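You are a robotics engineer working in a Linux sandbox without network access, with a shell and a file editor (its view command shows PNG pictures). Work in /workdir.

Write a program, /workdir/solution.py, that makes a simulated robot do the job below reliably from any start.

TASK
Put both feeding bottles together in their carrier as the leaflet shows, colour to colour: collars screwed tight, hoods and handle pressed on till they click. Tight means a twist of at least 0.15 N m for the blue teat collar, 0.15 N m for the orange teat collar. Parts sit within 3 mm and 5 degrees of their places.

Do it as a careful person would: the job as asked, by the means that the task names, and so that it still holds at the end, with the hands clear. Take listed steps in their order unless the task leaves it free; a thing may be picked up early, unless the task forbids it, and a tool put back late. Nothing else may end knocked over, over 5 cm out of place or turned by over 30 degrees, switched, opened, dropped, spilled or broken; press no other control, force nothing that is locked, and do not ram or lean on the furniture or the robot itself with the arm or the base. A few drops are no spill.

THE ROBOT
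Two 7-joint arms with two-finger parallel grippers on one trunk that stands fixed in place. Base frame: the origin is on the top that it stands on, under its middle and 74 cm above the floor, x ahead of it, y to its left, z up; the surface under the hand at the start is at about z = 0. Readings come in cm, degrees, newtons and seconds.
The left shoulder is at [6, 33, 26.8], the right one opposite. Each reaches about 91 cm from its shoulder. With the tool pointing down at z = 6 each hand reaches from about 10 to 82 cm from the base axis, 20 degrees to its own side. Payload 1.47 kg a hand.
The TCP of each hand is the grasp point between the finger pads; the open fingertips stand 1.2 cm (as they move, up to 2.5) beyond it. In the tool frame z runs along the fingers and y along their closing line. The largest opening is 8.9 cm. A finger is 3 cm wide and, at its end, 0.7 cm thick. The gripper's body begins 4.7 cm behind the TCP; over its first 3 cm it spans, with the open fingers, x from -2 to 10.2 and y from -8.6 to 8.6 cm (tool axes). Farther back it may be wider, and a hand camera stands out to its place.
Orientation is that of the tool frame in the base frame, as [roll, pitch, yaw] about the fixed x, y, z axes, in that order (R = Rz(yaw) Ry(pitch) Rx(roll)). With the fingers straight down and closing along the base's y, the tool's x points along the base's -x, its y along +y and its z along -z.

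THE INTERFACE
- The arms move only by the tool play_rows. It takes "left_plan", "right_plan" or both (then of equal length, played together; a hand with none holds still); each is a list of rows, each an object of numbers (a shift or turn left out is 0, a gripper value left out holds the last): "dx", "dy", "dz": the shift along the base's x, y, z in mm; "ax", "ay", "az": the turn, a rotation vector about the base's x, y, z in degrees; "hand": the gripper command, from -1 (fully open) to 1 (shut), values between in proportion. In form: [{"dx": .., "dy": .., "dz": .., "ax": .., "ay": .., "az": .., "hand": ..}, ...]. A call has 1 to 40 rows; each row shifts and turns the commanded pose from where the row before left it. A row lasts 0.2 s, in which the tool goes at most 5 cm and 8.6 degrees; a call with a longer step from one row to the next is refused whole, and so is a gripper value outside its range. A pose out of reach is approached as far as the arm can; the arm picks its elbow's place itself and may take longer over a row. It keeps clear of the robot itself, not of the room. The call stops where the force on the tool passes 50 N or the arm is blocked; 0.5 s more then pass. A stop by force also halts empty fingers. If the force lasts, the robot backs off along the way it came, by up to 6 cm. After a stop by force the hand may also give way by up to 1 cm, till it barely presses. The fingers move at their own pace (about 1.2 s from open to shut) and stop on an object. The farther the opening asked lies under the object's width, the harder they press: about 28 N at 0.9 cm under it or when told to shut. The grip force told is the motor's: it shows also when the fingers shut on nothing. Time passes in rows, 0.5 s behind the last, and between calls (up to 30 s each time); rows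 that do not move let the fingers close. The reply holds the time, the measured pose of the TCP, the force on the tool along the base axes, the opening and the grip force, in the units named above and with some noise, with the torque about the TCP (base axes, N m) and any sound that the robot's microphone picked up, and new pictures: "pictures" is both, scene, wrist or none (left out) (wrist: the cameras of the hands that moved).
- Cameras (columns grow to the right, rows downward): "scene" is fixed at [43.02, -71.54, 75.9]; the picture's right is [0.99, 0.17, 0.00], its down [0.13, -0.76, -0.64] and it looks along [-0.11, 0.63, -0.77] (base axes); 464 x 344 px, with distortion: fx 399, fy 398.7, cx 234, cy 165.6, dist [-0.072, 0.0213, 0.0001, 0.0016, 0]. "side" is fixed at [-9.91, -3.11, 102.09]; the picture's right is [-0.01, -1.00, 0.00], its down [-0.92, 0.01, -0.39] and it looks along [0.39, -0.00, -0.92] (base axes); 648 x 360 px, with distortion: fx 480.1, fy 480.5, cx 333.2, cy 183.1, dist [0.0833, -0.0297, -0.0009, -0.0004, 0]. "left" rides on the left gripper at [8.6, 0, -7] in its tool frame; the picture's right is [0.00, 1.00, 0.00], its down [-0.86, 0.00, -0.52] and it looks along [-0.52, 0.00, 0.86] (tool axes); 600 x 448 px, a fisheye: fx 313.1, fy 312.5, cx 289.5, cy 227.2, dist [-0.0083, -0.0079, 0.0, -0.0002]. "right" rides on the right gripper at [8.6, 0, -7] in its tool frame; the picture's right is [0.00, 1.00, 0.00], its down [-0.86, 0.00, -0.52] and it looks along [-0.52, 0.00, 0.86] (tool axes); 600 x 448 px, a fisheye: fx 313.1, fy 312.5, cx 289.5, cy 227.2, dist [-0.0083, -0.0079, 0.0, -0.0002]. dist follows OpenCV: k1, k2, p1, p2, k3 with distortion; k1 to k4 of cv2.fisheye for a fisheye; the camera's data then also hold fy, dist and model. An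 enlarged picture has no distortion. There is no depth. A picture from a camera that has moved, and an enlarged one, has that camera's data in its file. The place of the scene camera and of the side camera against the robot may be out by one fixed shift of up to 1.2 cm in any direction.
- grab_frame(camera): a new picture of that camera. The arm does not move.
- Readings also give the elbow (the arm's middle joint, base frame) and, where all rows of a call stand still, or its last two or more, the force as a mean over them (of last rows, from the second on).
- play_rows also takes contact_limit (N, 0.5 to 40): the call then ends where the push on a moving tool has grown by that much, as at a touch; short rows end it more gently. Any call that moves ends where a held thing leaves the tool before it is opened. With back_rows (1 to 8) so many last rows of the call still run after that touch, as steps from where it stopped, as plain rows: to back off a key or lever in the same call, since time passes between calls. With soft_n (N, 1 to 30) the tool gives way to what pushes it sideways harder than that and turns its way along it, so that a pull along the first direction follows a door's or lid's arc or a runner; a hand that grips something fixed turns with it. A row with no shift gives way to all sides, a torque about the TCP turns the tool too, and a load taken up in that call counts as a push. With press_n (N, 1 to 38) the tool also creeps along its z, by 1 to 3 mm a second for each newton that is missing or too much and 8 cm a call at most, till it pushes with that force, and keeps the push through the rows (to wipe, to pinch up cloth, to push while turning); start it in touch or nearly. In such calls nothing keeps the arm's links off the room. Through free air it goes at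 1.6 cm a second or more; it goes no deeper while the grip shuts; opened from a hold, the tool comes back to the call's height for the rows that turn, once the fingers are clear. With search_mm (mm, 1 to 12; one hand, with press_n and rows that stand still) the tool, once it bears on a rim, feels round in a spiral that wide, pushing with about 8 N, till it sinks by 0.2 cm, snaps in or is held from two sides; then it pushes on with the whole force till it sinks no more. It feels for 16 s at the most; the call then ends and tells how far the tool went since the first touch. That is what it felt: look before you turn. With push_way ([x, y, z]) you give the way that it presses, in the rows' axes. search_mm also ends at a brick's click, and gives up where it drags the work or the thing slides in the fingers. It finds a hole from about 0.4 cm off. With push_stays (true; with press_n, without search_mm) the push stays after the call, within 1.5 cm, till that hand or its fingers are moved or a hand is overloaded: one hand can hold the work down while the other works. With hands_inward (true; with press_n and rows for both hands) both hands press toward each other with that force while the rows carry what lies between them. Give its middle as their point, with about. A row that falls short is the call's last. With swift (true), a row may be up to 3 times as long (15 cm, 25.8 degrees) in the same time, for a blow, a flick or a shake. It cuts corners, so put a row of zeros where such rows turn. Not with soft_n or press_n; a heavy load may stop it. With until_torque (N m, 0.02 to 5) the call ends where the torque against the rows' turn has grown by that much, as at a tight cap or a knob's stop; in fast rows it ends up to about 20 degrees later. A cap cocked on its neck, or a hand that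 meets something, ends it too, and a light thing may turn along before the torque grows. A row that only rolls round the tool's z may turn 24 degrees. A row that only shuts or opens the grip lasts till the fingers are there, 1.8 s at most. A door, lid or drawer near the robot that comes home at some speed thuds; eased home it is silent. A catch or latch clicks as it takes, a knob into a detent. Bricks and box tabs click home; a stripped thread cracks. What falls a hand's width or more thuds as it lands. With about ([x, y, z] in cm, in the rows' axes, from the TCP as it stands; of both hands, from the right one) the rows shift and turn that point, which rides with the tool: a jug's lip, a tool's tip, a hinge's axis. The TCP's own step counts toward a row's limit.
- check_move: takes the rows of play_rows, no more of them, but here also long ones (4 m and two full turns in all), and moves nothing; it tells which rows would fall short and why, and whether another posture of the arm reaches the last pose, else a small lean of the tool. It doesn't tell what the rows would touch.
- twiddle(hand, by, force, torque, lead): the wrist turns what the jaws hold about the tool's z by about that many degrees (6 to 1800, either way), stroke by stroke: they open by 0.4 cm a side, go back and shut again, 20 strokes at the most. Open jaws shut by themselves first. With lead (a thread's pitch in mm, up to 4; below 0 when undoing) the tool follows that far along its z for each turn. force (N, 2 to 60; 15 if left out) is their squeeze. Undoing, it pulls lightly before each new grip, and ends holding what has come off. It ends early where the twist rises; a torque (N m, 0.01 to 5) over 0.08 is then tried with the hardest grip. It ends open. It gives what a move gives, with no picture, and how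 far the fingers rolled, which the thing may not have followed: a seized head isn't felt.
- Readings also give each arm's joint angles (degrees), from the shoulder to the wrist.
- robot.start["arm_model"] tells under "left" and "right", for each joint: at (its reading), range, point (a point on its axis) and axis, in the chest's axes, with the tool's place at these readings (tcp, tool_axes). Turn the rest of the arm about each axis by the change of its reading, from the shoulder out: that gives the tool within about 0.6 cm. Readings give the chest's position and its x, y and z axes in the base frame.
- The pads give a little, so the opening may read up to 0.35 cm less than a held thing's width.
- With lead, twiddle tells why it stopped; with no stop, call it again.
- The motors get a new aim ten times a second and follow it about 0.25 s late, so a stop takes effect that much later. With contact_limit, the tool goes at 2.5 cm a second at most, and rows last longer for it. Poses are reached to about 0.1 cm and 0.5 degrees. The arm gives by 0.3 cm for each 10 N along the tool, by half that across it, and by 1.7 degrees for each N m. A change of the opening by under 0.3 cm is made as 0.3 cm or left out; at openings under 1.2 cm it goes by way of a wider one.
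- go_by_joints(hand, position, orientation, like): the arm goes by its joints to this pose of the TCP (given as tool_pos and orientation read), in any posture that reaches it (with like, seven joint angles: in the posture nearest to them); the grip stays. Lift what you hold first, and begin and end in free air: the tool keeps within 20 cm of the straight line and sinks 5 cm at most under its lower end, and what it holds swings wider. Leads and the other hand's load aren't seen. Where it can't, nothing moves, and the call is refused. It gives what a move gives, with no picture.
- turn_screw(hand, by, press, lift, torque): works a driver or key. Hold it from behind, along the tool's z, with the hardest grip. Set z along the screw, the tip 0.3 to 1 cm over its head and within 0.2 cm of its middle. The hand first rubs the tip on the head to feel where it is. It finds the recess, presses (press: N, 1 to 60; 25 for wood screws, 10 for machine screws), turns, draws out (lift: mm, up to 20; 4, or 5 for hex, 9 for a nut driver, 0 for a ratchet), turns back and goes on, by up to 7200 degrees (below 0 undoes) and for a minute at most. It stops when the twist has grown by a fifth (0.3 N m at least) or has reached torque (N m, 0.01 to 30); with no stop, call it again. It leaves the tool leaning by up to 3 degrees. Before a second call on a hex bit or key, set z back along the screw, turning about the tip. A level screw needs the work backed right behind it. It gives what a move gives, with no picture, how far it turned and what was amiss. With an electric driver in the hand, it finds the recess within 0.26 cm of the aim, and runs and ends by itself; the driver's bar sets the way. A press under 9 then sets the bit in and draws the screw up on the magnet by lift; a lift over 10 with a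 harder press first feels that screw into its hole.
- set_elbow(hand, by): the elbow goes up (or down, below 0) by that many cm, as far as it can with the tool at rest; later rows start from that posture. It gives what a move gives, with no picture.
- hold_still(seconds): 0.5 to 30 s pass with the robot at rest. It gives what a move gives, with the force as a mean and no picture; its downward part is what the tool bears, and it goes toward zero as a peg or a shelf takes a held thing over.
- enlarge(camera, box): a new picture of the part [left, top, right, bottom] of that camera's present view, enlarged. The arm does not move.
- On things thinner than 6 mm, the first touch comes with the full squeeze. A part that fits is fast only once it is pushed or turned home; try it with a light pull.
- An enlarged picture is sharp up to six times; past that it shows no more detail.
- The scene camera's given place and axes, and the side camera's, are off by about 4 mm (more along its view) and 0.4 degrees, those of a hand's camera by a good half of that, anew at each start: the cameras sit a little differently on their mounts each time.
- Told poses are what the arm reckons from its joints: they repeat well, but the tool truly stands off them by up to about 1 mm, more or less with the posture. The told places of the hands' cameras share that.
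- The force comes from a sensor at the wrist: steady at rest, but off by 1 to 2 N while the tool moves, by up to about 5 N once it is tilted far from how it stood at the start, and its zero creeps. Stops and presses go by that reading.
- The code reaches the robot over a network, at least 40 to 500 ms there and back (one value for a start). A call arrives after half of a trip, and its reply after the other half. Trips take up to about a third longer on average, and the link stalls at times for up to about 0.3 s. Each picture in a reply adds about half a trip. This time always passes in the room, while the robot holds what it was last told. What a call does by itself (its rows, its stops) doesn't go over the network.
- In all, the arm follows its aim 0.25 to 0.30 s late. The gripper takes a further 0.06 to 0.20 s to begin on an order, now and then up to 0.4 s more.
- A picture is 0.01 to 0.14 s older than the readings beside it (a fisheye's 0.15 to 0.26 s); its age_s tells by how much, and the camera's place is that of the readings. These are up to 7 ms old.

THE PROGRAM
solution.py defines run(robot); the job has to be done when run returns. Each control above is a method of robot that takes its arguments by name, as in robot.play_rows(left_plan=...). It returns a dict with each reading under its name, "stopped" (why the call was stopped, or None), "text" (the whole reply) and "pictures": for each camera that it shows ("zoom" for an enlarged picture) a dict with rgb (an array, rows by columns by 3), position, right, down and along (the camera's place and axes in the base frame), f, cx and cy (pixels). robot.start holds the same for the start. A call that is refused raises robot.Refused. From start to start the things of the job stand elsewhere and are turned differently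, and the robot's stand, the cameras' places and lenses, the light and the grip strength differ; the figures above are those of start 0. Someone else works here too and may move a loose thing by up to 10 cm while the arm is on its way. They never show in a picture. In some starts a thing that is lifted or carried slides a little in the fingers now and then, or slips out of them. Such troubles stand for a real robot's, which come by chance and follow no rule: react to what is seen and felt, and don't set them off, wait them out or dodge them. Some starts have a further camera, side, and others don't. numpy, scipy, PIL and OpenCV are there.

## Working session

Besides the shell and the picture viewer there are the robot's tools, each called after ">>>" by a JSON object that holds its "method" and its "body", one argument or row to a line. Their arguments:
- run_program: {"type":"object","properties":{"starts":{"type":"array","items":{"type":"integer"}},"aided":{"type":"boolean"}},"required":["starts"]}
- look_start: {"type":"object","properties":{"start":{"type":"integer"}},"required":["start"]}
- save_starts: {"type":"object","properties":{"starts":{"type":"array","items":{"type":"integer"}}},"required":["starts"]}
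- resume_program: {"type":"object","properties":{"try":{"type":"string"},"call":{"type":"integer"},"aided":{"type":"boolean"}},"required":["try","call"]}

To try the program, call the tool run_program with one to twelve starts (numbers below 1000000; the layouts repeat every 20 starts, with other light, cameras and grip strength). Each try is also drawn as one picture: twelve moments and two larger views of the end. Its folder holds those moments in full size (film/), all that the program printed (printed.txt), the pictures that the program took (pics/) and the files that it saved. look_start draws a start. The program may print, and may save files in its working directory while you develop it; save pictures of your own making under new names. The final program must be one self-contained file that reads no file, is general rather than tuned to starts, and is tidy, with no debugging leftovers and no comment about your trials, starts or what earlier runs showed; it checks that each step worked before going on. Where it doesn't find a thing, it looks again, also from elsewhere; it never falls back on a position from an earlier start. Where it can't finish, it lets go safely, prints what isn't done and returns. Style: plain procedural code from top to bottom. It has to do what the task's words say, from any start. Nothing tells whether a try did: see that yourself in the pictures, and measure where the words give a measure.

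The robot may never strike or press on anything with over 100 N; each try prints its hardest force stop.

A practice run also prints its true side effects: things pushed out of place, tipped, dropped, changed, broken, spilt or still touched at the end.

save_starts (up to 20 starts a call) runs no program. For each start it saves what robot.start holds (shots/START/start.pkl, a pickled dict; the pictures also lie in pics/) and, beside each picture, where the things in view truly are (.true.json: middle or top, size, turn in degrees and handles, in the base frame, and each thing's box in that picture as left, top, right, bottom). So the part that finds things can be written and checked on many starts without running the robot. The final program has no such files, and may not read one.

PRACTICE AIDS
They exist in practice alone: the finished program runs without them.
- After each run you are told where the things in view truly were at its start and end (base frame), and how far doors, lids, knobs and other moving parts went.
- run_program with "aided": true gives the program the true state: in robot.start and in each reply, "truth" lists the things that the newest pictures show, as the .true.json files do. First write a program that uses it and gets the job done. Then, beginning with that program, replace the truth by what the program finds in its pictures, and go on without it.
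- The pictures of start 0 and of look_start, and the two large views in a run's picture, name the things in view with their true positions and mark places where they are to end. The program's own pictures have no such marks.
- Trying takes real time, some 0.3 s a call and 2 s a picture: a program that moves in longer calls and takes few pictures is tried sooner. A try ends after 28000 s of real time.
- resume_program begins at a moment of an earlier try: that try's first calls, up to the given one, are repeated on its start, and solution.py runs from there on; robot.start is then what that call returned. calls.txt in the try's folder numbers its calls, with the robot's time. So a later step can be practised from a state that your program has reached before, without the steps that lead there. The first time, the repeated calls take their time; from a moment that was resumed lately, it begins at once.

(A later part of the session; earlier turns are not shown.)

```bash
cd /workdir && cat src/b_see.py
```

```text
# ---------------------------------------------------------------- geometry

def unit(v):
    return v / (np.linalg.norm(v, axis=-1, keepdims=True) + 1e-12)


def turn(axis, degrees):
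    return Rotation.from_rotvec(unit(np.asarray(axis, float)) * degrees, degrees=True).as_matrix()


def frame_along(axis):
    """The least rotation that takes the vertical to this axis."""
    swing = np.cross(UP, axis)
    return turn(swing if swing.any() else EYE[0], np.degrees(np.arctan2(np.linalg.norm(swing), axis[2])))


def lean_of(pose):
    return float(np.degrees(np.arccos(np.clip(pose[1][2, 2], -1, 1))))


def upright(x, y, z):
    return np.array([x, y, z], float), EYE


def compose(a, b):
    return a[0] + a[1] @ b[0], a[1] @ b[1]


def inverse(a):
    return -a[1].T @ a[0], a[1].T


def on_axis(pose, height):
    return pose[0] + pose[1][:, 2] * height


def make_shape(outline):
    corners = np.array([c[:2] for c in outline], float)
    radius, height = corners.max(axis=0)
    solid = np.zeros((int(height * 50) + 3, int(radius * 50) + 8), np.uint8)
    cv2.fillPoly(solid, [np.round(corners * 50 + (0, 1)).astype(np.int32)], 1)
    return {"corners": corners, "sharp": [len(c) > 2 for c in outline], "radius": radius, "height": height,
            "solid": cv2.erode(solid, np.ones((3, 3), np.uint8)) > 0}


SHAPES = {name: make_shape(outline) for name, outline in OUTLINES.items()}


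def bodies_of(kind, pose):
    """The round bodies that a thing is made of, as (kind, pose)."""
    if kind != "carrier":
        return [(kind, pose)]
    return [("boss", pose)] + [("socket", compose(pose, upright(s * SOCKET_OFFSET, 0, 0))) for s in (-1, 1)]


def finger_reach(width):
    """How far the fingertips stand beyond the TCP at this opening."""
    return float(np.sqrt(5.5 ** 2 - ((width - 1.8) / 2) ** 2) - 3.0)


# ---------------------------------------------------------------- pictures

def project(view, points):
    local = (points - view["eye"]) @ view["axes"]
    across = np.hypot(local[..., 0], local[..., 1]) + 1e-9
    angle = np.arctan2(across, local[..., 2])
    k, a2 = view["dist"], angle ** 2
    scale = angle * (1 + a2 * (k[0] + a2 * (k[1] + a2 * (k[2] + a2 * k[3])))) / across
    return local[..., :2] * scale[..., None] * view["focal"] + view["centre"]


def sample(image, pixels):
    """Bilinear values of an image at these pixels; zero outside of it."""
    flat = pixels.reshape(-1, 2).astype(np.float32)
    grid = np.pad(flat, ((0, -len(flat) % 512), (0, 0))).reshape(-1, 512, 2)
    values = cv2.remap(image, grid, None, cv2.INTER_LINEAR) if len(flat) else np.zeros((0,) + image.shape[2:])
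    return values.reshape((-1,) + image.shape[2:])[:len(flat)].reshape(pixels.shape[:-1] + image.shape[2:])


def table_colour(rgb):
    """The median colour of the wooden top, against which all other colours are judged."""
    pixels = cv2.GaussianBlur(rgb.astype(np.float32), (0, 0), 1.0).reshape(-1, 3) + 4
    red, blue = np.log(pixels[:, 0] / pixels[:, 1]), np.log(pixels[:, 2] / pixels[:, 1])
    wood = (red > 0.18) & (red < 0.65) & (blue < -0.2) & (blue > -0.8) & (red - blue > 0.55) & (pixels[:, 0] > 35)
    return np.median(pixels[wood] if wood.any() else pixels, axis=0)


def colour_masks(relative):
    soft = cv2.GaussianBlur(relative, (0, 0), 0.9)
    u, v = np.log(soft[..., 0] / soft[..., 1]), np.log(soft[..., 2] / soft[..., 1])
    masks = {
        "white": np.hypot(u + 0.23, v - 0.31) < 0.13,
        "green": (u < -0.38) & (v < -0.07),
        "tan": (u > -0.24) & (u < -0.045) & (np.abs(v) < 0.14),
        "orange": u > 0.1,
        "blue": (v > 0.4) & (u < -0.3) & (v - u > 0.85),
        "tray": (np.hypot(u + 0.63, v - 0.05) < 0.11) | (np.hypot(u + 0.12, v - 0.7) < 0.12),
        "wood": (np.abs(u) < 0.08) & (np.abs(v) < 0.16),
    }
    return {name: (mask & (soft.max(axis=2) > 0.3)).astype(np.float32) for name, mask in masks.items()}


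def make_view(picture, reference, mount, tool, width):
    """A hand camera's picture with its corrected place, colour masks and edge maps."""
    axes = np.array([picture["right"], picture["down"], picture["along"]], float).T
    relative = ((picture["rgb"].astype(np.float32) + 4) / reference).astype(np.float32)
    mix = np.array([[0.35, 0.4, 0.25], [1.2, -1.2, 0], [0, -0.7, 0.7]], np.float32)
    tones = cv2.GaussianBlur(relative @ mix.T, (0, 0), 0.6)
    gx, gy = (cv2.Sobel(tones, -1, *d, scale=0.125) for d in ((1, 0), (0, 1)))
    xx, yy, xy = (cv2.GaussianBlur((a * b).sum(axis=2), (0, 0), 1.0) for a, b in ((gx, gx), (gy, gy), (gx, gy)))
    return {"eye": picture["position"] + axes @ mount[0], "axes": axes @ mount[1], "dist": picture["dist"],
            "focal": np.array([picture["f"], picture["fy"]]), "centre": np.array([picture["cx"], picture["cy"]]),
            "tones": tones, "grain": np.dstack([xx - yy, 2 * xy]) / (xx + yy + np.float32(0.004))[..., None],
            "masks": colour_masks(relative), "tool": tool, "width": width}


def lathe_edges(kind, pose, eye):
    """Points and tangents of the outline and the sharp corners that a round body turns to the eye."""
    shape = SHAPES[kind]
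    corners = shape["corners"]
    local = pose[1].T @ (eye - pose[0])
    distance, bearing = np.hypot(local[0], local[1]) + 1e-6, np.arctan2(local[1], local[0])
    spacing = max(0.12, np.linalg.norm(local - UP * shape["height"] / 2) / 110)
    runs = np.diff(corners, axis=0)
    normals = unit(np.c_[runs[:, 1], -runs[:, 0]])
    offsets = normals[:, 1] * (local[2] - corners[:-1, 1]) - normals[:, 0] * corners[:-1, 0]
    radii, heights, angles, slopes = [], [], [], []
    for i, run in enumerate(runs):
        if normals[i, 0] * distance > abs(offsets[i]):
            count = int(np.linalg.norm(run) / spacing)
            along = corners[i] + run * (np.arange(count)[:, None] + 0.5) / max(count, 1)
            for side in (-1, 1):
                radii.append(along[:, 0])
                heights.append(along[:, 1])
                angles.append(np.full(count, side * np.arccos(-offsets[i] / (normals[i, 0] * distance))))
                slopes.append(np.tile([run[0], 0, run[1]], (count, 1)))
        if i and runs[i - 1, 0] * run[1] > runs[i - 1, 1] * run[0]:
            around = np.arange(0, 2 * np.pi, spacing / corners[i, 0])
            before, after = (normals[j, 0] * distance * np.cos(around) + offsets[j] > 0 for j in (i - 1, i))
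            around = around[(before | after) if shape["sharp"][i] else (before != after)]
            radii.append(np.full(len(around), corners[i, 0]))
            heights.append(np.full(len(around), corners[i, 1]))
            angles.append(around)
            slopes.append(np.tile([0, 1, 0], (len(around), 1)))
    radii, heights, angles, slopes = (np.concatenate(a) for a in (radii, heights, angles, slopes))
    c, s = np.cos(angles + bearing), np.sin(angles + bearing)
    tangents = np.c_[slopes[:, 0] * c - slopes[:, 1] * s, slopes[:, 0] * s + slopes[:, 1] * c, slopes[:, 2]]
    return pose[0] + np.c_[radii * c, radii * s, heights] @ pose[1].T, unit(tangents) @ pose[1].T


def plate_edges(pose, eye):
    """Points and tangents of the outline of the carrier's foot plate."""
    around = np.linspace(0, 2 * np.pi, 80, endpoint=False) + 0.04
    along = np.linspace(-SOCKET_OFFSET, SOCKET_OFFSET, 36)
    outward = np.r_[np.c_[np.cos(around), np.sin(around)], [(0, 1)] * 36, [(0, -1)] * 36]
    spine = np.r_[np.sign(np.cos(around)) * SOCKET_OFFSET, along, along]
    flat = outward * PLATE_RADIUS + np.c_[spine, 0 * spine]
    facing = np.sum(outward * ((pose[1].T @ (eye - pose[0]))[:2] - flat), axis=1) > 0
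    points = np.c_[flat, np.where(facing, 0, PLATE_TOP)]
    return pose[0] + points @ pose[1].T, np.c_[-outward[:, 1], outward[:, 0], 0 * spine] @ pose[1].T


def in_sight(view, points, bodies):
    """Which points lie in the picture and behind neither these bodies nor the camera's own gripper."""
    pixels = project(view, points)
    seen = np.all((pixels > 5) & (pixels < np.array(view["tones"].shape[1::-1]) - 6), axis=1)
    seen &= np.linalg.norm((pixels - view["centre"]) / view["focal"], axis=1) < 1.0
    rays = unit(view["eye"] - points)
    for kind, pose in bodies:
        shape = SHAPES[kind]
        size = np.hypot(shape["radius"], shape["height"] / 2)
        start, way = (points - pose[0]) @ pose[1], rays @ pose[1]
        nearest = np.sum((UP * shape["height"] / 2 - start) * way, axis=1)
        near = np.linalg.norm(start + way * nearest[:, None] - UP * shape["height"] / 2, axis=1) < size
        steps = nearest[near, None] + np.arange(-size, size, 0.13)
        path = start[near, None] + way[near, None] * steps[..., None]
        row = np.clip(np.round(path[..., 2] * 50 + 1).astype(int), 0, shape["solid"].shape[0] - 1)
        column = np.clip(np.round(np.hypot(path[..., 0], path[..., 1]) * 50).astype(int), 0, shape["solid"].shape[1] - 1)
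        seen[near] &= ~np.any(shape["solid"][row, column] & (steps > 0.1), axis=1)
    tool = view["tool"]
    eye, local = tool[1].T @ (view["eye"] - tool[0]), (points - tool[0]) @ tool[1]
    half, reach = view["width"] / 2, finger_reach(view["width"])
    for x in (1.6, 0.8, 0.0, -0.8, -1.6):
        share = (eye[0] - x) / np.maximum(eye[0] - local[:, 0], 1e-6)
        y, z = np.abs(eye[1] + share * (local[:, 1] - eye[1])), eye[2] + share * (local[:, 2] - eye[2])
        finger = (y > half - 0.03) & (y < half + 1.4) & (z < reach + 0.1)
        links = (z < reach - 3.8) & (y > half - 1.5)
        seen &= ~((share < 1) & (finger | links | (z < -3.6)))
    return seen


def model_edges(view, kind, pose, others):
    """The visible edge points of a thing, with their tangents, and the share of them that is not hidden."""
    bodies = bodies_of(kind, pose)
    edges = [lathe_edges(k, p, view["eye"]) for k, p in bodies]
    if kind == "carrier":
        edges.append(plate_edges(pose, view["eye"]))
    points, tangents = (np.concatenate(a) for a in zip(*edges))
    seen = in_sight(view, points, bodies + list(others))
    return points[seen], tangents[seen]


def pixel_normals(view, points, tangents):
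    pixels = project(view, points)
    along = unit(project(view, points + 0.01 * tangents) - pixels)
    return pixels, np.c_[-along[:, 1], along[:, 0]]


def measure_edges(view, points, tangents, reach):
    """For each model point: the pixels to the picture's edge along its normal, whether there is one,
    and how that distance changes as the point moves."""
    pixels, normals = pixel_normals(view, points, tangents)
    steps = np.arange(-reach - 1, reach + 1.01, 0.5)
    line = pixels[:, None] + normals[:, None] * steps[:, None]
    along = np.c_[normals[:, 1], -normals[:, 0]][:, None]
    tones = sum(sample(view["tones"], line + along * s) for s in (-1.2, 0, 1.2)) / 3
    slope = np.linalg.norm(tones[:, 2:] - tones[:, :-2], axis=2)
    before, middle, after = slope[:, :-2], slope[:, 1:-1], slope[:, 2:]
    peaks = (middle >= before) & (middle > after) & (middle > 0.035)
    worth = peaks * middle / (middle + 0.15) * np.exp(-(steps[2:-2] / reach) ** 2)
    best = np.arange(len(points)), worth.argmax(axis=1)
    bend = np.minimum(before[best] - 2 * middle[best] + after[best], -1e-6)
    gaps = steps[2:-2][best[1]] + 0.25 * np.clip((before[best] - after[best]) / bend, -1, 1)
    gains = np.stack([np.sum((project(view, points + 0.01 * d) - pixels) * normals, axis=1) * 100 for d in EYE], axis=1)
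    return gaps, worth[best] > 0, gains


def motion_rows(points, gains, pivot, basis):
    """How the edge distances change with a shift along, and a turn (radians) about, the basis's axes."""
    return np.c_[gains @ basis, np.cross(points - pivot, gains) @ basis]


def moved(pose, step, pivot, basis):
    spin = Rotation.from_rotvec(basis @ step[3:]).as_matrix()
    return pivot + spin @ (pose[0] - pivot) + basis @ step[:3], spin @ pose[1]


def robust_step(rows, gaps, found, spread, so_far, scale):
    """A least squares step that discounts stray edges and is held toward where the fit began."""
    step = np.zeros(len(spread))
    for _ in range(5):
        weighted = rows.T * (found / (1 + ((gaps - rows @ step) / scale) ** 2))
        step = np.linalg.solve(weighted @ rows + np.diag(spread ** -2.0), weighted @ gaps - so_far / spread ** 2)
    return step


def fit_pose(view, kind, pose, spread, others=(), basis=EYE, pivot=None, reaches=(4, 3, 2, 2)):
    """Draw a pose onto the picture's edges. spread tells how free its three shifts and turns are.
    Returns the pose and the share of its edge points that lie on an edge."""
    spread = np.maximum(np.r_[spread[:3], np.radians(spread[3:])], 1e-5)
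    pivot = pose[0] if pivot is None else pivot
    total, support = np.zeros(6), 0.0
    for reach in reaches:
        points, tangents = model_edges(view, kind, pose, others)
        if len(points) < 15:
            return pose, 0.0
        gaps, found, gains = measure_edges(view, points, tangents, reach)
        rows = motion_rows(points, gains, pivot, basis)
        step = robust_step(rows, gaps, found, spread, total, reach / 3)
        support = float(np.mean(found & (np.abs(gaps - rows @ step) < 1.0)))
        pose, pivot, total = moved(pose, step, pivot, basis), pivot + basis @ step[:3], total + step
    return pose, support


def slide_onto_edges(view, kind, pose, shifts, others=()):
    """The pose under that one of the shifts which lays its outline best along the picture's edges."""
    points, tangents = model_edges(view, kind, pose, others)
    if len(points) < 15:
        return pose, 0.0
    pick = slice(None, None, len(points) // 120 + 1)
    normals = pixel_normals(view, points[pick], tangents[pick])[1]
    doubled = np.c_[normals[:, 0] ** 2 - normals[:, 1] ** 2, 2 * normals[:, 0] * normals[:, 1]]
    scores = np.sum(sample(view["grain"], project(view, points[pick] + shifts[:, None])) * doubled, axis=2).mean(axis=1)
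    return (pose[0] + shifts[scores.argmax()], pose[1]), float(scores.max())


def shift_grid(reach, spacing, first=EYE[0], second=EYE[1]):
    steps = np.arange(-reach, reach + 1e-6, spacing)
    return (steps[:, None, None] * first + steps[None, :, None] * second).reshape(-1, 3)
```

```bash
cd /workdir && cat dev/base.py dev/kin.py dev/vis.py dev/t5.py
```

```text
import numpy as np, cv2, pickle, time
from scipy.spatial.transform import Rotation as Rot
def save(n,p): cv2.imwrite(n+'.png',p['rgb'][:,:,::-1]); pickle.dump(p,open(n+'.pkl','wb'))
def pose(r,h): return np.array(r[h+'_tool_pos']), Rot.from_euler('xyz',r[h+'_orientation'],degrees=True)
D=Rot.from_euler('xyz',[180,0,180],degrees=True)
def Rz(a): return Rot.from_euler('z',a,degrees=True)
def Ry(a): return Rot.from_euler('y',a,degrees=True)
def Rx(a): return Rot.from_euler('x',a,degrees=True)
class S: pass
def rows(r,h,p,R,v=45,hand=None):
    p0,R0=pose(r,h); d=(np.array(p)-p0)*10; w=(R*R0.inv()).as_rotvec(degrees=True)
    n=int(max(np.linalg.norm(d)/v,np.linalg.norm(w)/8))+1
    row=dict(dx=d[0]/n,dy=d[1]/n,dz=d[2]/n,ax=w[0]/n,ay=w[1]/n,az=w[2]/n)
    if hand is not None: row['hand']=hand
    return [row]*n+[{}]*2
def brief(r,h,tag=''):
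    print(tag,'t=%.1f'%r['time_s'],h,r[h+'_tool_pos'],r[h+'_orientation'],'F',r.get(h+'_mean force',r[h+'_ft_force']),'T',r[h+'_torque'],'w',r[h+'_grip_width'],r[h+'_grasp_force'],'J',r[h+'_joint angles'],'STOP %s'%r['stopped'] if r['stopped'] else '', {k:v for k,v in r.items() if not k.startswith(('left_','right_','chest','pictures','text','time_s','stopped','truth','left joints','right joints'))} or '')
def go(h,p,R=None,v=45,hand=None,**k):
    if R is None: R=pose(S.r,h)[1]
    S.r=S.robot.play_rows(**{h+'_plan':rows(S.r,h,p,R,v,hand)},**k); brief(S.r,h,'go'); return S.r
def project(p,X):
    d=np.asarray(X,float)-p['position']; c=np.stack([d@p['right'],d@p['down'],d@p['along']],-1)
    if p.get('model')=='fisheye':
        r=np.hypot(c[...,0],c[...,1])+1e-12; th=np.arctan2(r,c[...,2]); k=p['dist']
        s=th*(1+k[0]*th**2+k[1]*th**4+k[2]*th**6+k[3]*th**8)/r; x,y=c[...,0]*s,c[...,1]*s
    else:
        x,y=c[...,0]/c[...,2],c[...,1]/c[...,2]
        if 'dist' in p:
            k=p['dist']; r2=x*x+y*y; s=1+k[0]*r2+k[1]*r2**2+k[4]*r2**3
            x,y=x*s+2*k[2]*x*y+k[3]*(r2+2*x*x),y*s+k[2]*(r2+2*y*y)+2*k[3]*x*y
    return np.stack([p['cx']+p['f']*x,p['cy']+p.get('fy',p['f'])*y],-1)
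def zoom(cam,X,rad,name):
    p=S.robot.grab_frame(camera=cam)['pictures'][cam]
    u=project(p,X); d=np.linalg.norm(np.array(X)-p['position']); s=rad/d*p['f']
    H,W=p['rgb'].shape[:2]
    b=[int(max(0,u[0]-s)),int(max(0,u[1]-s)),int(min(W,u[0]+s)),int(min(H,u[1]+s))]
    z=S.robot.enlarge(camera=cam,box=b)['pictures']['zoom']; save(name,z); save(name+'_full',p); return z
def look_pose(X,dist,yaw,pitch):
    """tool pose so that camera looks at X from dist; pitch = tool tilt"""
    R=Rz(yaw)*Ry(pitch)*D
    al=R.apply([-0.5177,0,0.8556]); cam=np.array(X)-al*dist
    return cam-R.apply([8.55,0,-6.97]),R
def tip(w):
    s=(w-1.787)/11; return 1.2+5.5*np.sqrt(1-s*s)-4.204
def hv(w): return float(np.clip(1-2*w/8.88,-1,1))
def play(h,rows_,tag='play',**k):
    S.r=S.robot.play_rows(**{h+'_plan':rows_},**k); brief(S.r,h,tag); return S.r
def grip(h,w): return play(h,[{'hand':hv(w)},{},{}],'grip')
def truth(show=None):
    T={}
    for c in ('scene','side'):
        r=S.robot.grab_frame(camera=c)
        t=r['truth']; t=t['things'] if isinstance(t,dict) else t
        for x in t: T[(x['name'],tuple(x['centre']))]=x
    if show:
        for x in T.values():
            if any(s in x['name'] for s in show): print('   TRUE',{k:v for k,v in x.items() if k not in('box','size')})
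    return list(T.values())
def lines(r): print('   |',' | '.join(l for l in r['text'].split('\n') if not l.startswith(('left_','right_','chest','time_s','left joints','right joints'))))
def tr(show):
    r=S.robot.grab_frame(camera='scene'); t=r['truth']
    print('   TRUE',[(x['name'][:13],x['centre'],x['yaw'],x['tilt'])+tuple((k,v) for k,v in x.items() if k not in('name','centre','size','yaw','tilt','foot_top_z','box')) for x in t if any(s in x['name'] for s in show)])
def goto(h,p,R,**k):
    while True:
        rr=rows(S.r,h,p,R)
        if len(rr)<=40: return play(h,rr,'go',**k)
        play(h,rr[:30],'go')
def gj(h,p,R,like):
    try:
        S.r=S.robot.go_by_joints(hand=h,position=list(map(float,p)),orientation=list(R.as_euler('xyz',degrees=True)),like=list(map(float,like))); brief(S.r,h,'gj')
    except S.robot.Refused as e: print('REFUSED',e)
import sys; sys.path.insert(0,'/workdir/dev')
from base import *
import json
def rodr(a,t):
    K=np.array([[0,-a[2],a[1]],[a[2],0,-a[0]],[-a[1],a[0],0]]); return np.eye(3)+np.sin(t)*K+(1-np.cos(t))*K@K
def fk(m,q):
    R=np.eye(3); t=np.array([0,0,26.8]); P=[];A=[]
    for p,a,d in zip(np.array(m['point']),np.array(m['axis']),np.radians(np.array(q)-m['at'])):
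        P.append(R@p+t); A.append(R@a); Q=rodr(a/np.linalg.norm(a),d); t=t+R@(p-Q@p); R=R@Q
    return R@np.array(m['tcp'])+t,R@np.array(m['tool_axes']).T,np.array(P),np.array(A)
def ik(m,p,R,q,it=100):
    q=np.array(q,float); lo,hi=np.array(m['range']).T
    for i in range(it):
        x,M,P,A=fk(m,q); e=np.r_[p-x,20*Rot.from_matrix(R@M.T).as_rotvec()]
        if np.linalg.norm(e)<0.02: return q
        J=np.vstack([np.cross(A,x-P).T,20*A.T]); w=np.ones(7)
        for k in range(2):
            Jw=J*w; d=w*(Jw.T@np.linalg.solve(Jw@Jw.T+1*np.eye(6),e)); d=np.degrees(d)
            w[((q>=hi-3)&(d>0))|((q<=lo+3)&(d<0))]=0
        d*=min(1,20/(1e-9+np.abs(d).max())); q=np.clip(q+d,lo+3,hi-3)
    return None
def things(s):
    th={}
    for c in ['scene','side','left','right']:
        for t in json.load(open(f'/workdir/shots/{s}/pics/000_{c}.true.json'))['things']: th[(t['name'],tuple(t['centre']))]=t
    return list(th.values())
def start(s): return pickle.load(open(f'/workdir/shots/{s}/start.pkl','rb'))
import sys,glob,pickle,time; sys.path.insert(0,'/workdir/dev')
import numpy as np,cv2
np.set_printoptions(precision=2,suppress=True,linewidth=200)
def load_src(G,files=None):
    for f in sorted(glob.glob('/workdir/src/*.py')): exec(compile(open(f).read(),f,'exec'),G)
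load_src(globals())
NOMOUNT=(np.zeros(3),np.eye(3))
def view_of(f,mount=NOMOUNT,ref=None):
    p=pickle.load(open(f,'rb')) if isinstance(f,str) else f
    t=p['tool']; t=(t[0],t[1].as_matrix() if hasattr(t[1],'as_matrix') else t[1])
    v=make_view(p,table_colour(p['rgb']) if ref is None else ref,mount,t,p['w']); v['p']=p; return v
def draw(view,items,size=400,pad=12,label=''):
    P=[];C=[]
    for kind,pose,others in items:
        pts,tan=model_edges(view,kind,pose,others)
        if not len(pts): continue
        g,f,_=measure_edges(view,pts,tan,2); P.append(project(view,pts)); C.append(f&(abs(g)<1))
    if not P: return np.zeros((size,size,3),np.uint8)
    P=np.concatenate(P);C=np.concatenate(C); c=(P.min(0)+P.max(0))/2; s=size/((P.max(0)-P.min(0)).max()+2*pad)
    M=np.array([[s,0,size/2-s*c[0]],[0,s,size/2-s*c[1]]]); im=cv2.warpAffine(cv2.convertScaleAbs(view['p']['rgb'][:,:,::-1],alpha=1.3),M,(size,size),flags=cv2.INTER_CUBIC)
    for q,ok in zip(P*s+M[:,2],C): cv2.circle(im,tuple((q*8).round().astype(int)),8,(0,255,0) if ok else (0,0,255),-1,cv2.LINE_AA,3)
    cv2.putText(im,label,(3,13),0,0.45,(0,255,255),1); return im
def sheet(ims,cols,f='/workdir/tmp/m.png'):
    ims=list(ims)
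    while len(ims)%cols: ims.append(ims[0]*0)
    cv2.imwrite(f,np.vstack([np.hstack(ims[i:i+cols]) for i in range(0,len(ims),cols)]))
KIND={'feeding bottle':'bottle','vent tube':'vent','teat':'teat','teat collar':'collar','bottle hood':'hood','carrier handle':'handle','bottle carrier':'carrier'}
def true_pose(t):
    k=KIND.get(t['name'].replace('blue ','').replace('orange ',''))
    return k,(np.array([*t['centre'][:2],t['foot_top_z'][0]],float),turn(UP,t['yaw']) if k=='carrier' else EYE)
def hold(al,t,up):
    z=np.array([-np.cos(np.radians(al))*np.cos(np.radians(t)),-np.sin(np.radians(al))*np.cos(np.radians(t)),-np.sin(np.radians(t))])
    y=np.cross(z,[0,0,1.*up]); y/=np.linalg.norm(y); return Rot.from_matrix(np.c_[np.cross(y,z),y,z])
def shot(h,o,name):
    p=dict(S.robot.grab_frame(camera=h)['pictures'][h]); p['tool']=pose(S.r,o); pickle.dump(p,open(name+'.pkl','wb'))
def run(robot):
    import sys
    sys.stdout=open('log.txt','w')
    S.robot=robot; S.r=robot.start
    y=robot.start['left_tool_pos'][1]
    if y>30:
        goto('left',[30,45,32],Rz(30)*D)
        goto('right',[30,-25,28],Rz(-30)*D)
        for d in (25,22,19.8):
            print(d,robot.check_move(right_plan=[dict(dx=(d-30)*10,dy=-63),dict(dz=-250)])['text'][:700])
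        gj('right',[19.8,-31.3,25],Rz(-60)*D,[25,-8,-21,165,172,-22,101])
        goto('right',[19.8,-31.3,12],Rz(-60)*D); goto('right',[19.8,-31.3,6],Rz(-60)*D,pictures='scene')
        goto('right',[19.8,-31.3,25],Rz(-60)*D)
        gj('right',[30,-15,25],Rz(-60)*D,[25,-8,0,130,0,60,-80])
        gj('right',[19.8,-31.3,25],Rz(-60)*D,[25,-8,-21,165,172,-22,101])
        goto('right',[28,0,25],Rz(-60)*D)
        gj('right',[28,0,25],Rz(-150)*D,[55,-8,0,130,0,60,0])
        for d in ([1,0,0],[1,0,0],[-1,0,0],[-.5,0,0],[0,.5,0],[0,.5,0],[0,-1,0],[0,0,-1],[0,0,-20],[0,0,-20],[0,0,1],[0,0,0]):
            print(d); play('right',[dict(dx=d[0],dy=d[1],dz=d[2])]+[{}]*3)
    else:
        goto('right',[35,-15,25],Rz(0)*D)
        gj('left',[35,10,32],hold(90,31,1),[57,19,-28,140,100,81,-160])
        gj('left',[35,16,38],hold(90,-31,1),[57,19,-28,140,100,110,-160])
        gj('left',[35,16,27],hold(90,31,-1),[57,19,-28,140,100,81,0])
        shot('left','right','g0')
        grip('right',6); shot('left','right','g1')
        goto('right',[35,-15,25],Rz(-90)*D); shot('left','right','g2')
        grip('right',2); shot('left','right','g3')
        grip('right',8.88); shot('left','right','g4')
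    sys.stdout.close(); sys.stdout=sys.__stdout__
```

```bash
cd /workdir && cat dev/t2.py dev/t4.py tmp/v1.py dev/meas.py; ls runs/004_start0 runs/008_start3 runs/005_start0 | head -120
```

```text
def pick(h,xy,ztip,w,yaw,zc,sq=0.9):
    R=Rz(yaw)*D; z=ztip+tip(w)
    p=pose(S.r,h)[0]
    go(h,[*xy,max(p[2],26)],R,hand=hv(min(w+2.5,8.8)))
    go(h,[*xy,z+4],R); go(h,[*xy,z],R,v=15); go(h,[*xy,z],R)
    grip(h,w-sq)
    go(h,[*xy,z+2],R,v=10); go(h,[*xy,zc],R)
    return z
def put(h,xy,z,yaw,w,zc,over=3,rel=True,lim=4):
    R=Rz(yaw)*D
    go(h,[*xy,zc],R); go(h,[*xy,z+over],R); go(h,[*xy,z+over],R,pictures='wrist')
    go(h,[*xy,z-0.5],R,v=4,contact_limit=lim); lines(S.r); print('   expected z',z)
    if rel:
        grip(h,w+2); go(h,[*xy,26],R)
def run(robot):
    S.robot=robot; S.r=robot.start
    print(str(robot.start['truth'])[:1500])
    c=np.array([27.1,-0.2]); a=np.array([np.cos(np.radians(-7)),np.sin(np.radians(-7))])*5.55
    B,O=c+a,c-a
    z=pick('left',[34.4,38.5],6.0,5.2,20,22); put('left',B,z+0.1,40,5.2,22); truth(['bottle']); go('left',[35,30,28])
    z=pick('right',[31.3,-44.6],6.0,5.2,-5,22); put('right',O,z+0.1,-40,5.2,22); truth(['bottle'])
    z=pick('right',[40,-37.3],7.3,1.8,-80,22); put('right',O,z+4.2,-40,1.8,22,over=7); truth(['vent']); go('right',[33,-28,28])
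    z=pick('left',[38.5,31.6],7.3,1.8,20,22); put('left',B,z+4.2,40,1.8,22,over=7); truth(['vent'])
    z=pick('left',[34.4,21.1],0.9,2.64,20,19,0.5); put('left',B,z+10.9,40,2.64,19); truth(['teat']); go('left',[35,30,28])
    z=pick('right',[32.7,-28.6],0.9,2.64,-20,19,0.5); put('right',O,z+10.9,-40,2.64,19); truth(['teat'])
    z=pick('right',[23.5,-42.9],0.8,4.75,-20,20); put('right',B,z+9.6,0,4.75,20,over=6,rel=False); truth(['collar'])
def snap(h,name):
    r=S.robot.grab_frame(camera=h); p=dict(r['pictures'][h]); p['tool']=pose(S.r,h); p['truth']=S.T; p['hand']=h; p['w']=S.r[h+'_grip_width']
    pickle.dump(p,open(name+'.pkl','wb'))
def goto(h,p,R,**k):
    while True:
        rr=rows(S.r,h,p,R)
        if len(rr)<=40: return play(h,rr,'go',**k)
        play(h,rr[:30],'go')
def run(robot):
    import sys
    sys.stdout=open('log.txt','w')
    S.robot=robot; S.r=robot.start; S.T=robot.start['truth']
    t0=time.time()
    c=[t for t in S.T if t['name']=='bottle carrier'][0]['centre'][:2]
    for h,s in (('left',1),('right',-1)):
        p=pose(S.r,h)[0]; goto(h,[*p[:2],34],D)
        goto(h,[34,32*s,34],Rz(10*s)*Ry(25)*D)
    for h in ('left','right'): snap(h,'survey_'+h)
    for h,s in (('left',1),('right',-1)):
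        goto(h,[*c,24],Rz(10*s)*D); snap(h,'cal0_'+h)
        goto(h,[*c,9],Rz(100*s)*D); snap(h,'cal1_'+h)
        goto(h,[*c,24],Rz(185*s)*D); snap(h,'cal2_'+h)
        goto(h,[*c,24],Rz(100*s)*D)
        for i,t in enumerate(S.T):
            xy=np.array(t['centre'][:2])
            if 'tray' in t['name'] or 'leaf' in t['name'] or t['name']=='bottle carrier' or (xy[1]-c[1])*s<0: continue
            goto(h,[*xy,25],Rz(60*s)*D); snap(h,'part%d_%s'%(i,h))
        goto(h,[36,36*s,30],Rz(30*s)*D)
    print('real',time.time()-t0)
    sys.stdout.close(); sys.stdout=sys.__stdout__
import sys; sys.path.insert(0,'/workdir/dev')
from vis import *
ims=[]
for f in sorted(glob.glob('runs/008_start17/cal*left*'))+sorted(glob.glob('runs/008_start17/part*')):
    v=view_of(f); T=v['p']['truth']; t=T[0] if 'cal' in f else T[int(f.split('part')[1].split('_')[0])]
    k,pose=true_pose(t); t0=time.time()
    oth=[({'vent':'sleeve','handle':'stand'}[k],upright(*pose[0][:2],0.4))] if k in('vent','handle') else []
    p,sc=slide_onto_edges(v,k,pose,shift_grid(1,0.1),oth)
    p,sup=fit_pose(v,k,p,[1,1,0,0,0,5*(k=='carrier')],oth)
    print(f[-14:],k,p[0]-pose[0],round(sc,2),round(sup,2),round(time.time()-t0,2)); ims.append(draw(v,[(k,p,oth)],380,label=k))
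sheet(ims,5)
import sys; sys.path.insert(0,'/workdir/dev')
from base import *
def warp(p,O,u,v,ur,vr,ppc):
    a=np.arange(ur[0],ur[1],1/ppc); b=np.arange(vr[1],vr[0],-1/ppc)
    X=np.array(O)+a[None,:,None]*np.array(u)+b[:,None,None]*np.array(v)
    m=project(p,X).astype(np.float32)
    im=cv2.remap(p['rgb'][:,:,::-1].copy(),m[...,0],m[...,1],cv2.INTER_CUBIC); im=cv2.convertScaleAbs(im,alpha=1.35)
    o=im.copy()
    for x in np.arange(np.ceil(ur[0]*2)/2,ur[1],0.5):
        c=int(round((x-ur[0])*ppc)); cv2.line(o,(c,0),(c,o.shape[0]),(255,255,255) ,1) if x%(1 if ppc>45 else 2)==0 else None
        if x%1==0: cv2.putText(im,'%g'%x,(c+2,12),0,0.45,(0,255,255),1);cv2.putText(o,'%g'%x,(c+2,12),0,0.45,(0,255,255),1)
    for y in np.arange(np.ceil(vr[0]*2)/2,vr[1],0.5):
        c=int(round((vr[1]-y)*ppc)); cv2.line(o,(0,c),(o.shape[1],c),(255,255,255) ,1) if y%(1 if ppc>45 else 2)==0 else None
        if y%1==0: cv2.putText(im,'%g'%y,(2,c-2),0,0.45,(0,255,255),1);cv2.putText(o,'%g'%y,(2,c-2),0,0.45,(0,255,255),1)
    return cv2.addWeighted(im,0.65,o,0.35,0)
def side(f,xy,ur,vr,ppc):
    p=pickle.load(open(f,'rb')); d=np.array([*xy,0])-p['position']; d[2]=0; print(f,'dist',np.linalg.norm(d),'camz',p['position'][2]); d/=np.linalg.norm(d)
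    return warp(p,[*xy,0],np.cross(d,[0,0,1]),[0,0,1],ur,vr,ppc)
def hs(ims):
    H=max(i.shape[0] for i in ims); return np.hstack([np.pad(i,((0,H-i.shape[0]),(0,4),(0,0))) for i in ims])
runs/004_start0:
calls.txt
film
film.png
pics
printed.txt
side_bottle.pkl
side_bottle.png
side_bottle_full.pkl
side_bottle_full.png
side_collar.pkl
side_collar.png
side_collar_full.pkl
side_collar_full.png
side_handle.pkl
side_handle.png
side_handle_full.pkl
side_handle_full.png
side_hood.pkl
side_hood.png
side_hood_full.pkl
side_hood_full.png
side_teat.pkl
side_teat.png
side_teat_full.pkl
side_teat_full.png
side_vent.pkl
side_vent.png
side_vent_full.pkl
side_vent_full.png
solution.py
top_bottle.pkl
top_bottle.png
top_bottle_full.pkl
top_bottle_full.png
top_carrier.pkl
top_carrier.png
top_carrier_full.pkl
top_carrier_full.png
top_collar.pkl
top_collar.png
top_collar_full.pkl
top_collar_full.png
top_handle.pkl
top_handle.png
top_handle_full.pkl
top_handle_full.png
top_hood.pkl
top_hood.png
top_hood_full.pkl
top_hood_full.png
top_teat.pkl
top_teat.png
top_teat_full.pkl
top_teat_full.png
top_vent.pkl
top_vent.png
top_vent_full.pkl
top_vent_full.png

runs/005_start0:
calls.txt
film
film.png
pics
printed.txt
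solution.py

runs/008_start3:
cal0_left.pkl
cal0_right.pkl
cal1_left.pkl
cal1_right.pkl
cal2_left.pkl
cal2_right.pkl
calls.txt
film
film.png
log.txt
part10_right.pkl
part11_right.pkl
part1_left.pkl
part2_left.pkl
part3_left.pkl
part4_right.pkl
part5_right.pkl
part6_right.pkl
part7_right.pkl
part8_left.pkl
part9_left.pkl
pics
printed.txt
solution.py
survey_left.pkl
survey_right.pkl
```

View /workdir/start0/pics/000_side.png

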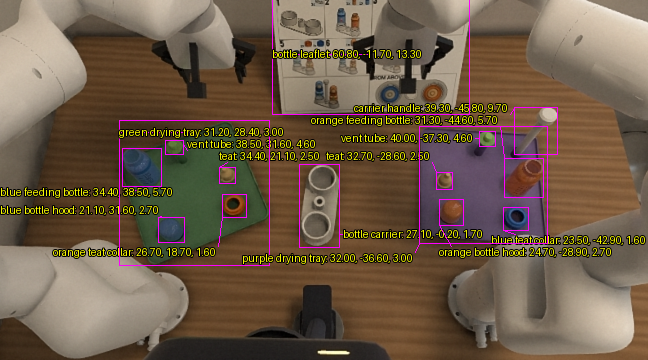

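View /workdir/tmp/m.png

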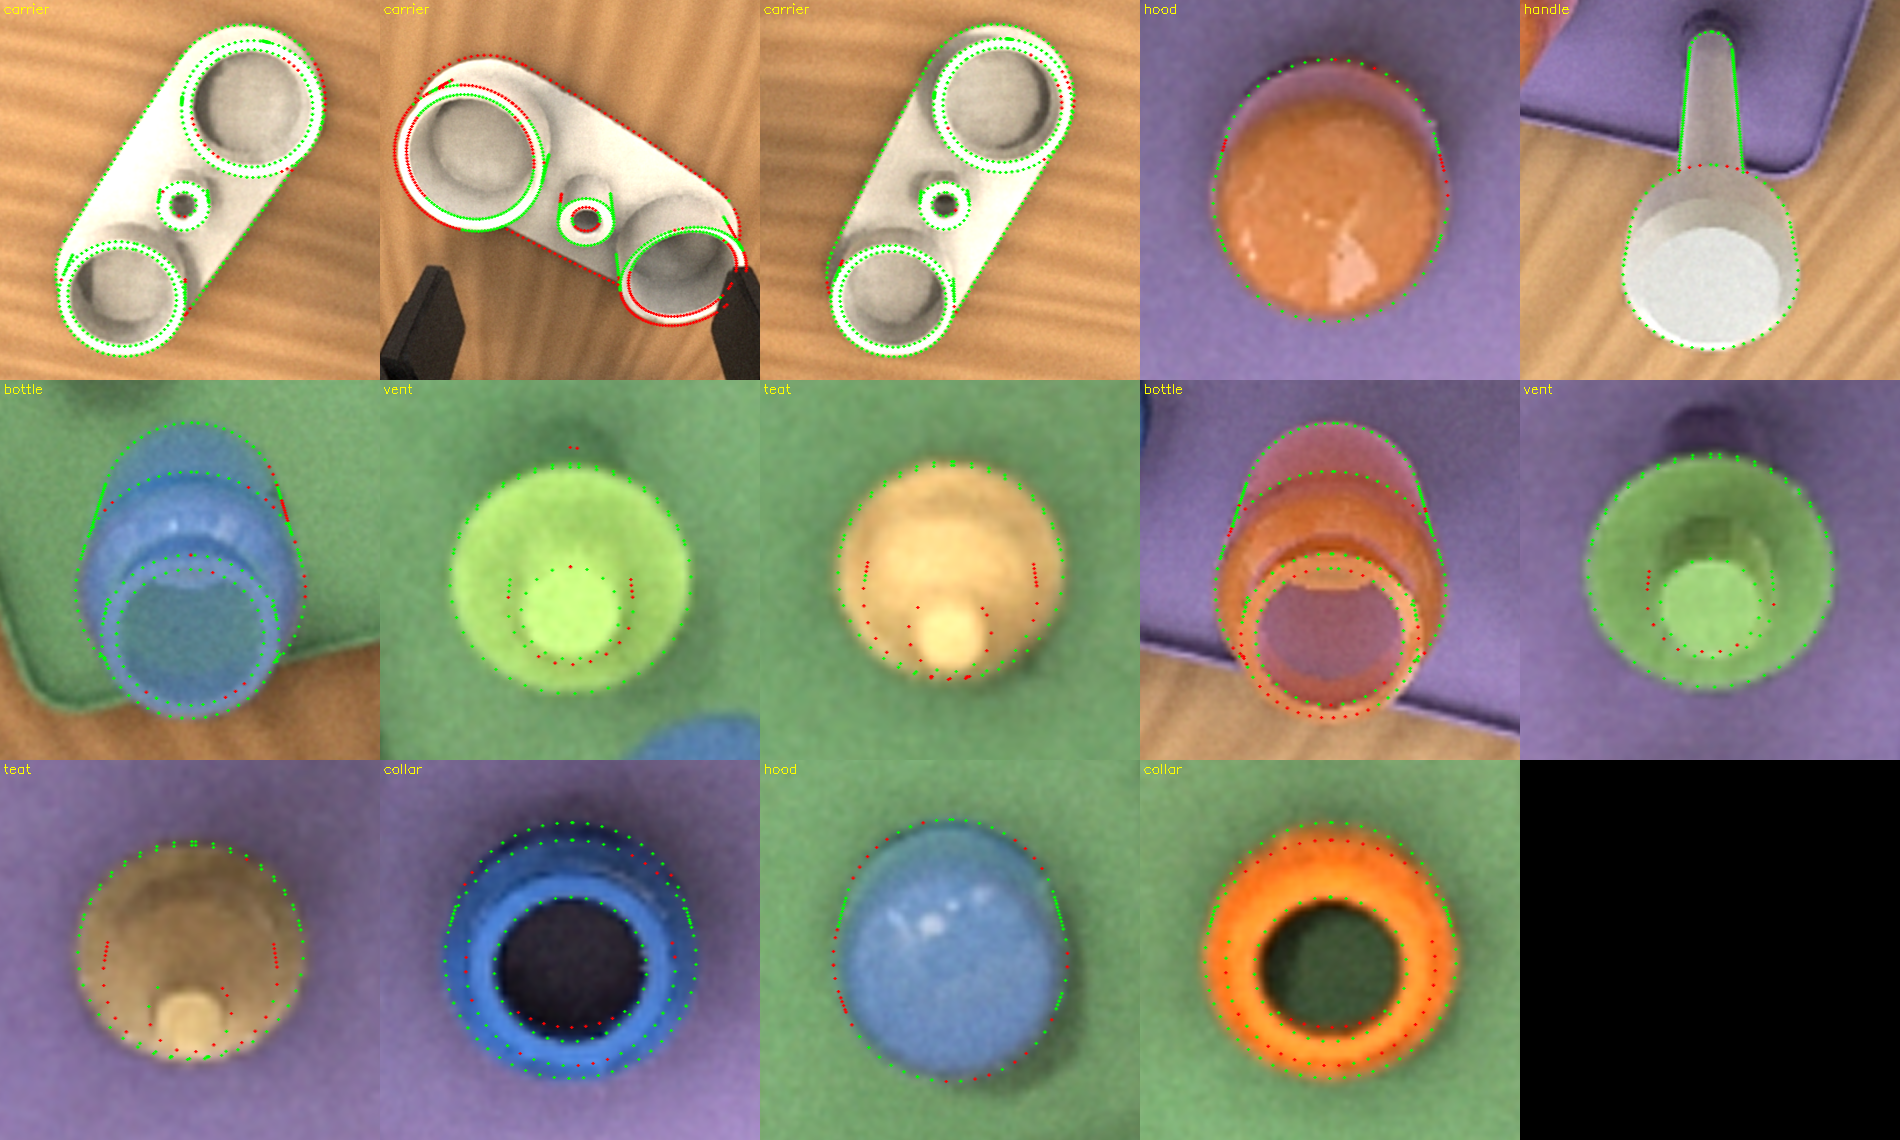

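```bash
cd /workdir && python3 -c "
import cv2
im=cv2.imread('tmp/leaf.png'); print(im.shape); s=1100/im.shape[1]; cv2.imwrite('tmp/leaf_s.png',cv2.resize(im,None,fx=s,fy=s,interpolation=cv2.INTER_AREA))"; cat shots/0/pics/000_side.true.json | head -c 3000
```

```text
(1200, 1200, 3)
{"time_s": 0.0, "things": [{"name": "bottle carrier", "centre": [27.1, -0.2, 1.7], "size": [18.8, 7.6, 3.4], "yaw": -7.0, "tilt": 0, "foot_top_z": [0.0, 3.4], "box": [299, 164, 339, 247]}, {"name": "blue feeding bottle", "centre": [34.4, 38.5, 5.7], "size": [5.2, 5.2, 10.6], "yaw": -66.0, "tilt": 0, "foot_top_z": [0.4, 11.0], "box": [122, 148, 161, 186]}, {"name": "vent tube", "centre": [38.5, 31.6, 4.6], "size": [3.6, 3.6, 7.8], "yaw": 114.0, "tilt": 0, "foot_top_z": [0.7, 8.5], "box": [165, 140, 183, 154]}, {"name": "teat", "centre": [34.4, 21.1, 2.5], "size": [3.6, 3.6, 4.1], "yaw": 114.0, "tilt": 0, "foot_top_z": [0.4, 4.5], "box": [219, 167, 235, 183]}, {"name": "orange feeding bottle", "centre": [31.3, -44.6, 5.7], "size": [5.2, 5.2, 10.6], "yaw": -95.0, "tilt": 0, "foot_top_z": [0.4, 11.0], "box": [504, 158, 543, 197]}, {"name": "vent tube", "centre": [40.0, -37.3, 4.6], "size": [3.6, 3.6, 7.8], "yaw": 85.0, "tilt": 0, "foot_top_z": [0.7, 8.5], "box": [479, 131, 495, 146]}, {"name": "teat", "centre": [32.7, -28.6, 2.5], "size": [3.6, 3.6, 4.1], "yaw": 85.0, "tilt": 0, "foot_top_z": [0.4, 4.5], "box": [436, 172, 452, 189]}, {"name": "blue teat collar", "centre": [23.5, -42.9, 1.6], "size": [4.8, 4.8, 2.4], "yaw": 85.0, "tilt": 0, "foot_top_z": [0.4, 2.8], "box": [503, 207, 528, 230]}, {"name": "blue bottle hood", "centre": [21.1, 31.6, 2.7], "size": [4.6, 4.6, 4.7], "yaw": 114.0, "tilt": 0, "foot_top_z": [0.4, 5.1], "box": [158, 217, 184, 242]}, {"name": "orange teat collar", "centre":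 [26.7, 18.7, 1.6], "size": [4.8, 4.8, 2.4], "yaw": 114.0, "tilt": 0, "foot_top_z": [0.4, 2.8], "box": [222, 194, 246, 217]}, {"name": "orange bottle hood", "centre": [24.7, -28.9, 2.7], "size": [4.6, 4.6, 4.7], "yaw": 85.0, "tilt": 0, "foot_top_z": [0.4, 5.1], "box": [439, 199, 463, 225]}, {"name": "carrier handle", "centre": [39.3, -45.8, 9.7], "size": [3.4, 3.4, 18.2], "yaw": 85.0, "tilt": 0, "foot_top_z": [0.6, 18.8], "box": [514, 107, 557, 154]}, {"name": "bottle leaflet", "centre": [60.8, -11.7, 13.3], "size": [42.0, 19.3, 26.5], "yaw": -89.0, "tilt": 0, "foot_top_z": [0.0, 26.5], "box": [272, -2, 469, 114]}, {"name": "green drying tray", "centre": [31.2, 28.4, 3.0], "size": [27.0, 27.0, 5.9], "yaw": -66.0, "tilt": 0, "foot_top_z": [0.0, 5.9], "box": [119, 120, 269, 265]}, {"name": "purple drying tray", "centre": [32.0, -36.6, 3.0], "size": [27.0, 27.0, 5.9], "yaw": -95.0, "tilt": 0, "foot_top_z": [0.0, 5.9], "box": [419, 126, 547, 243]}]}
```

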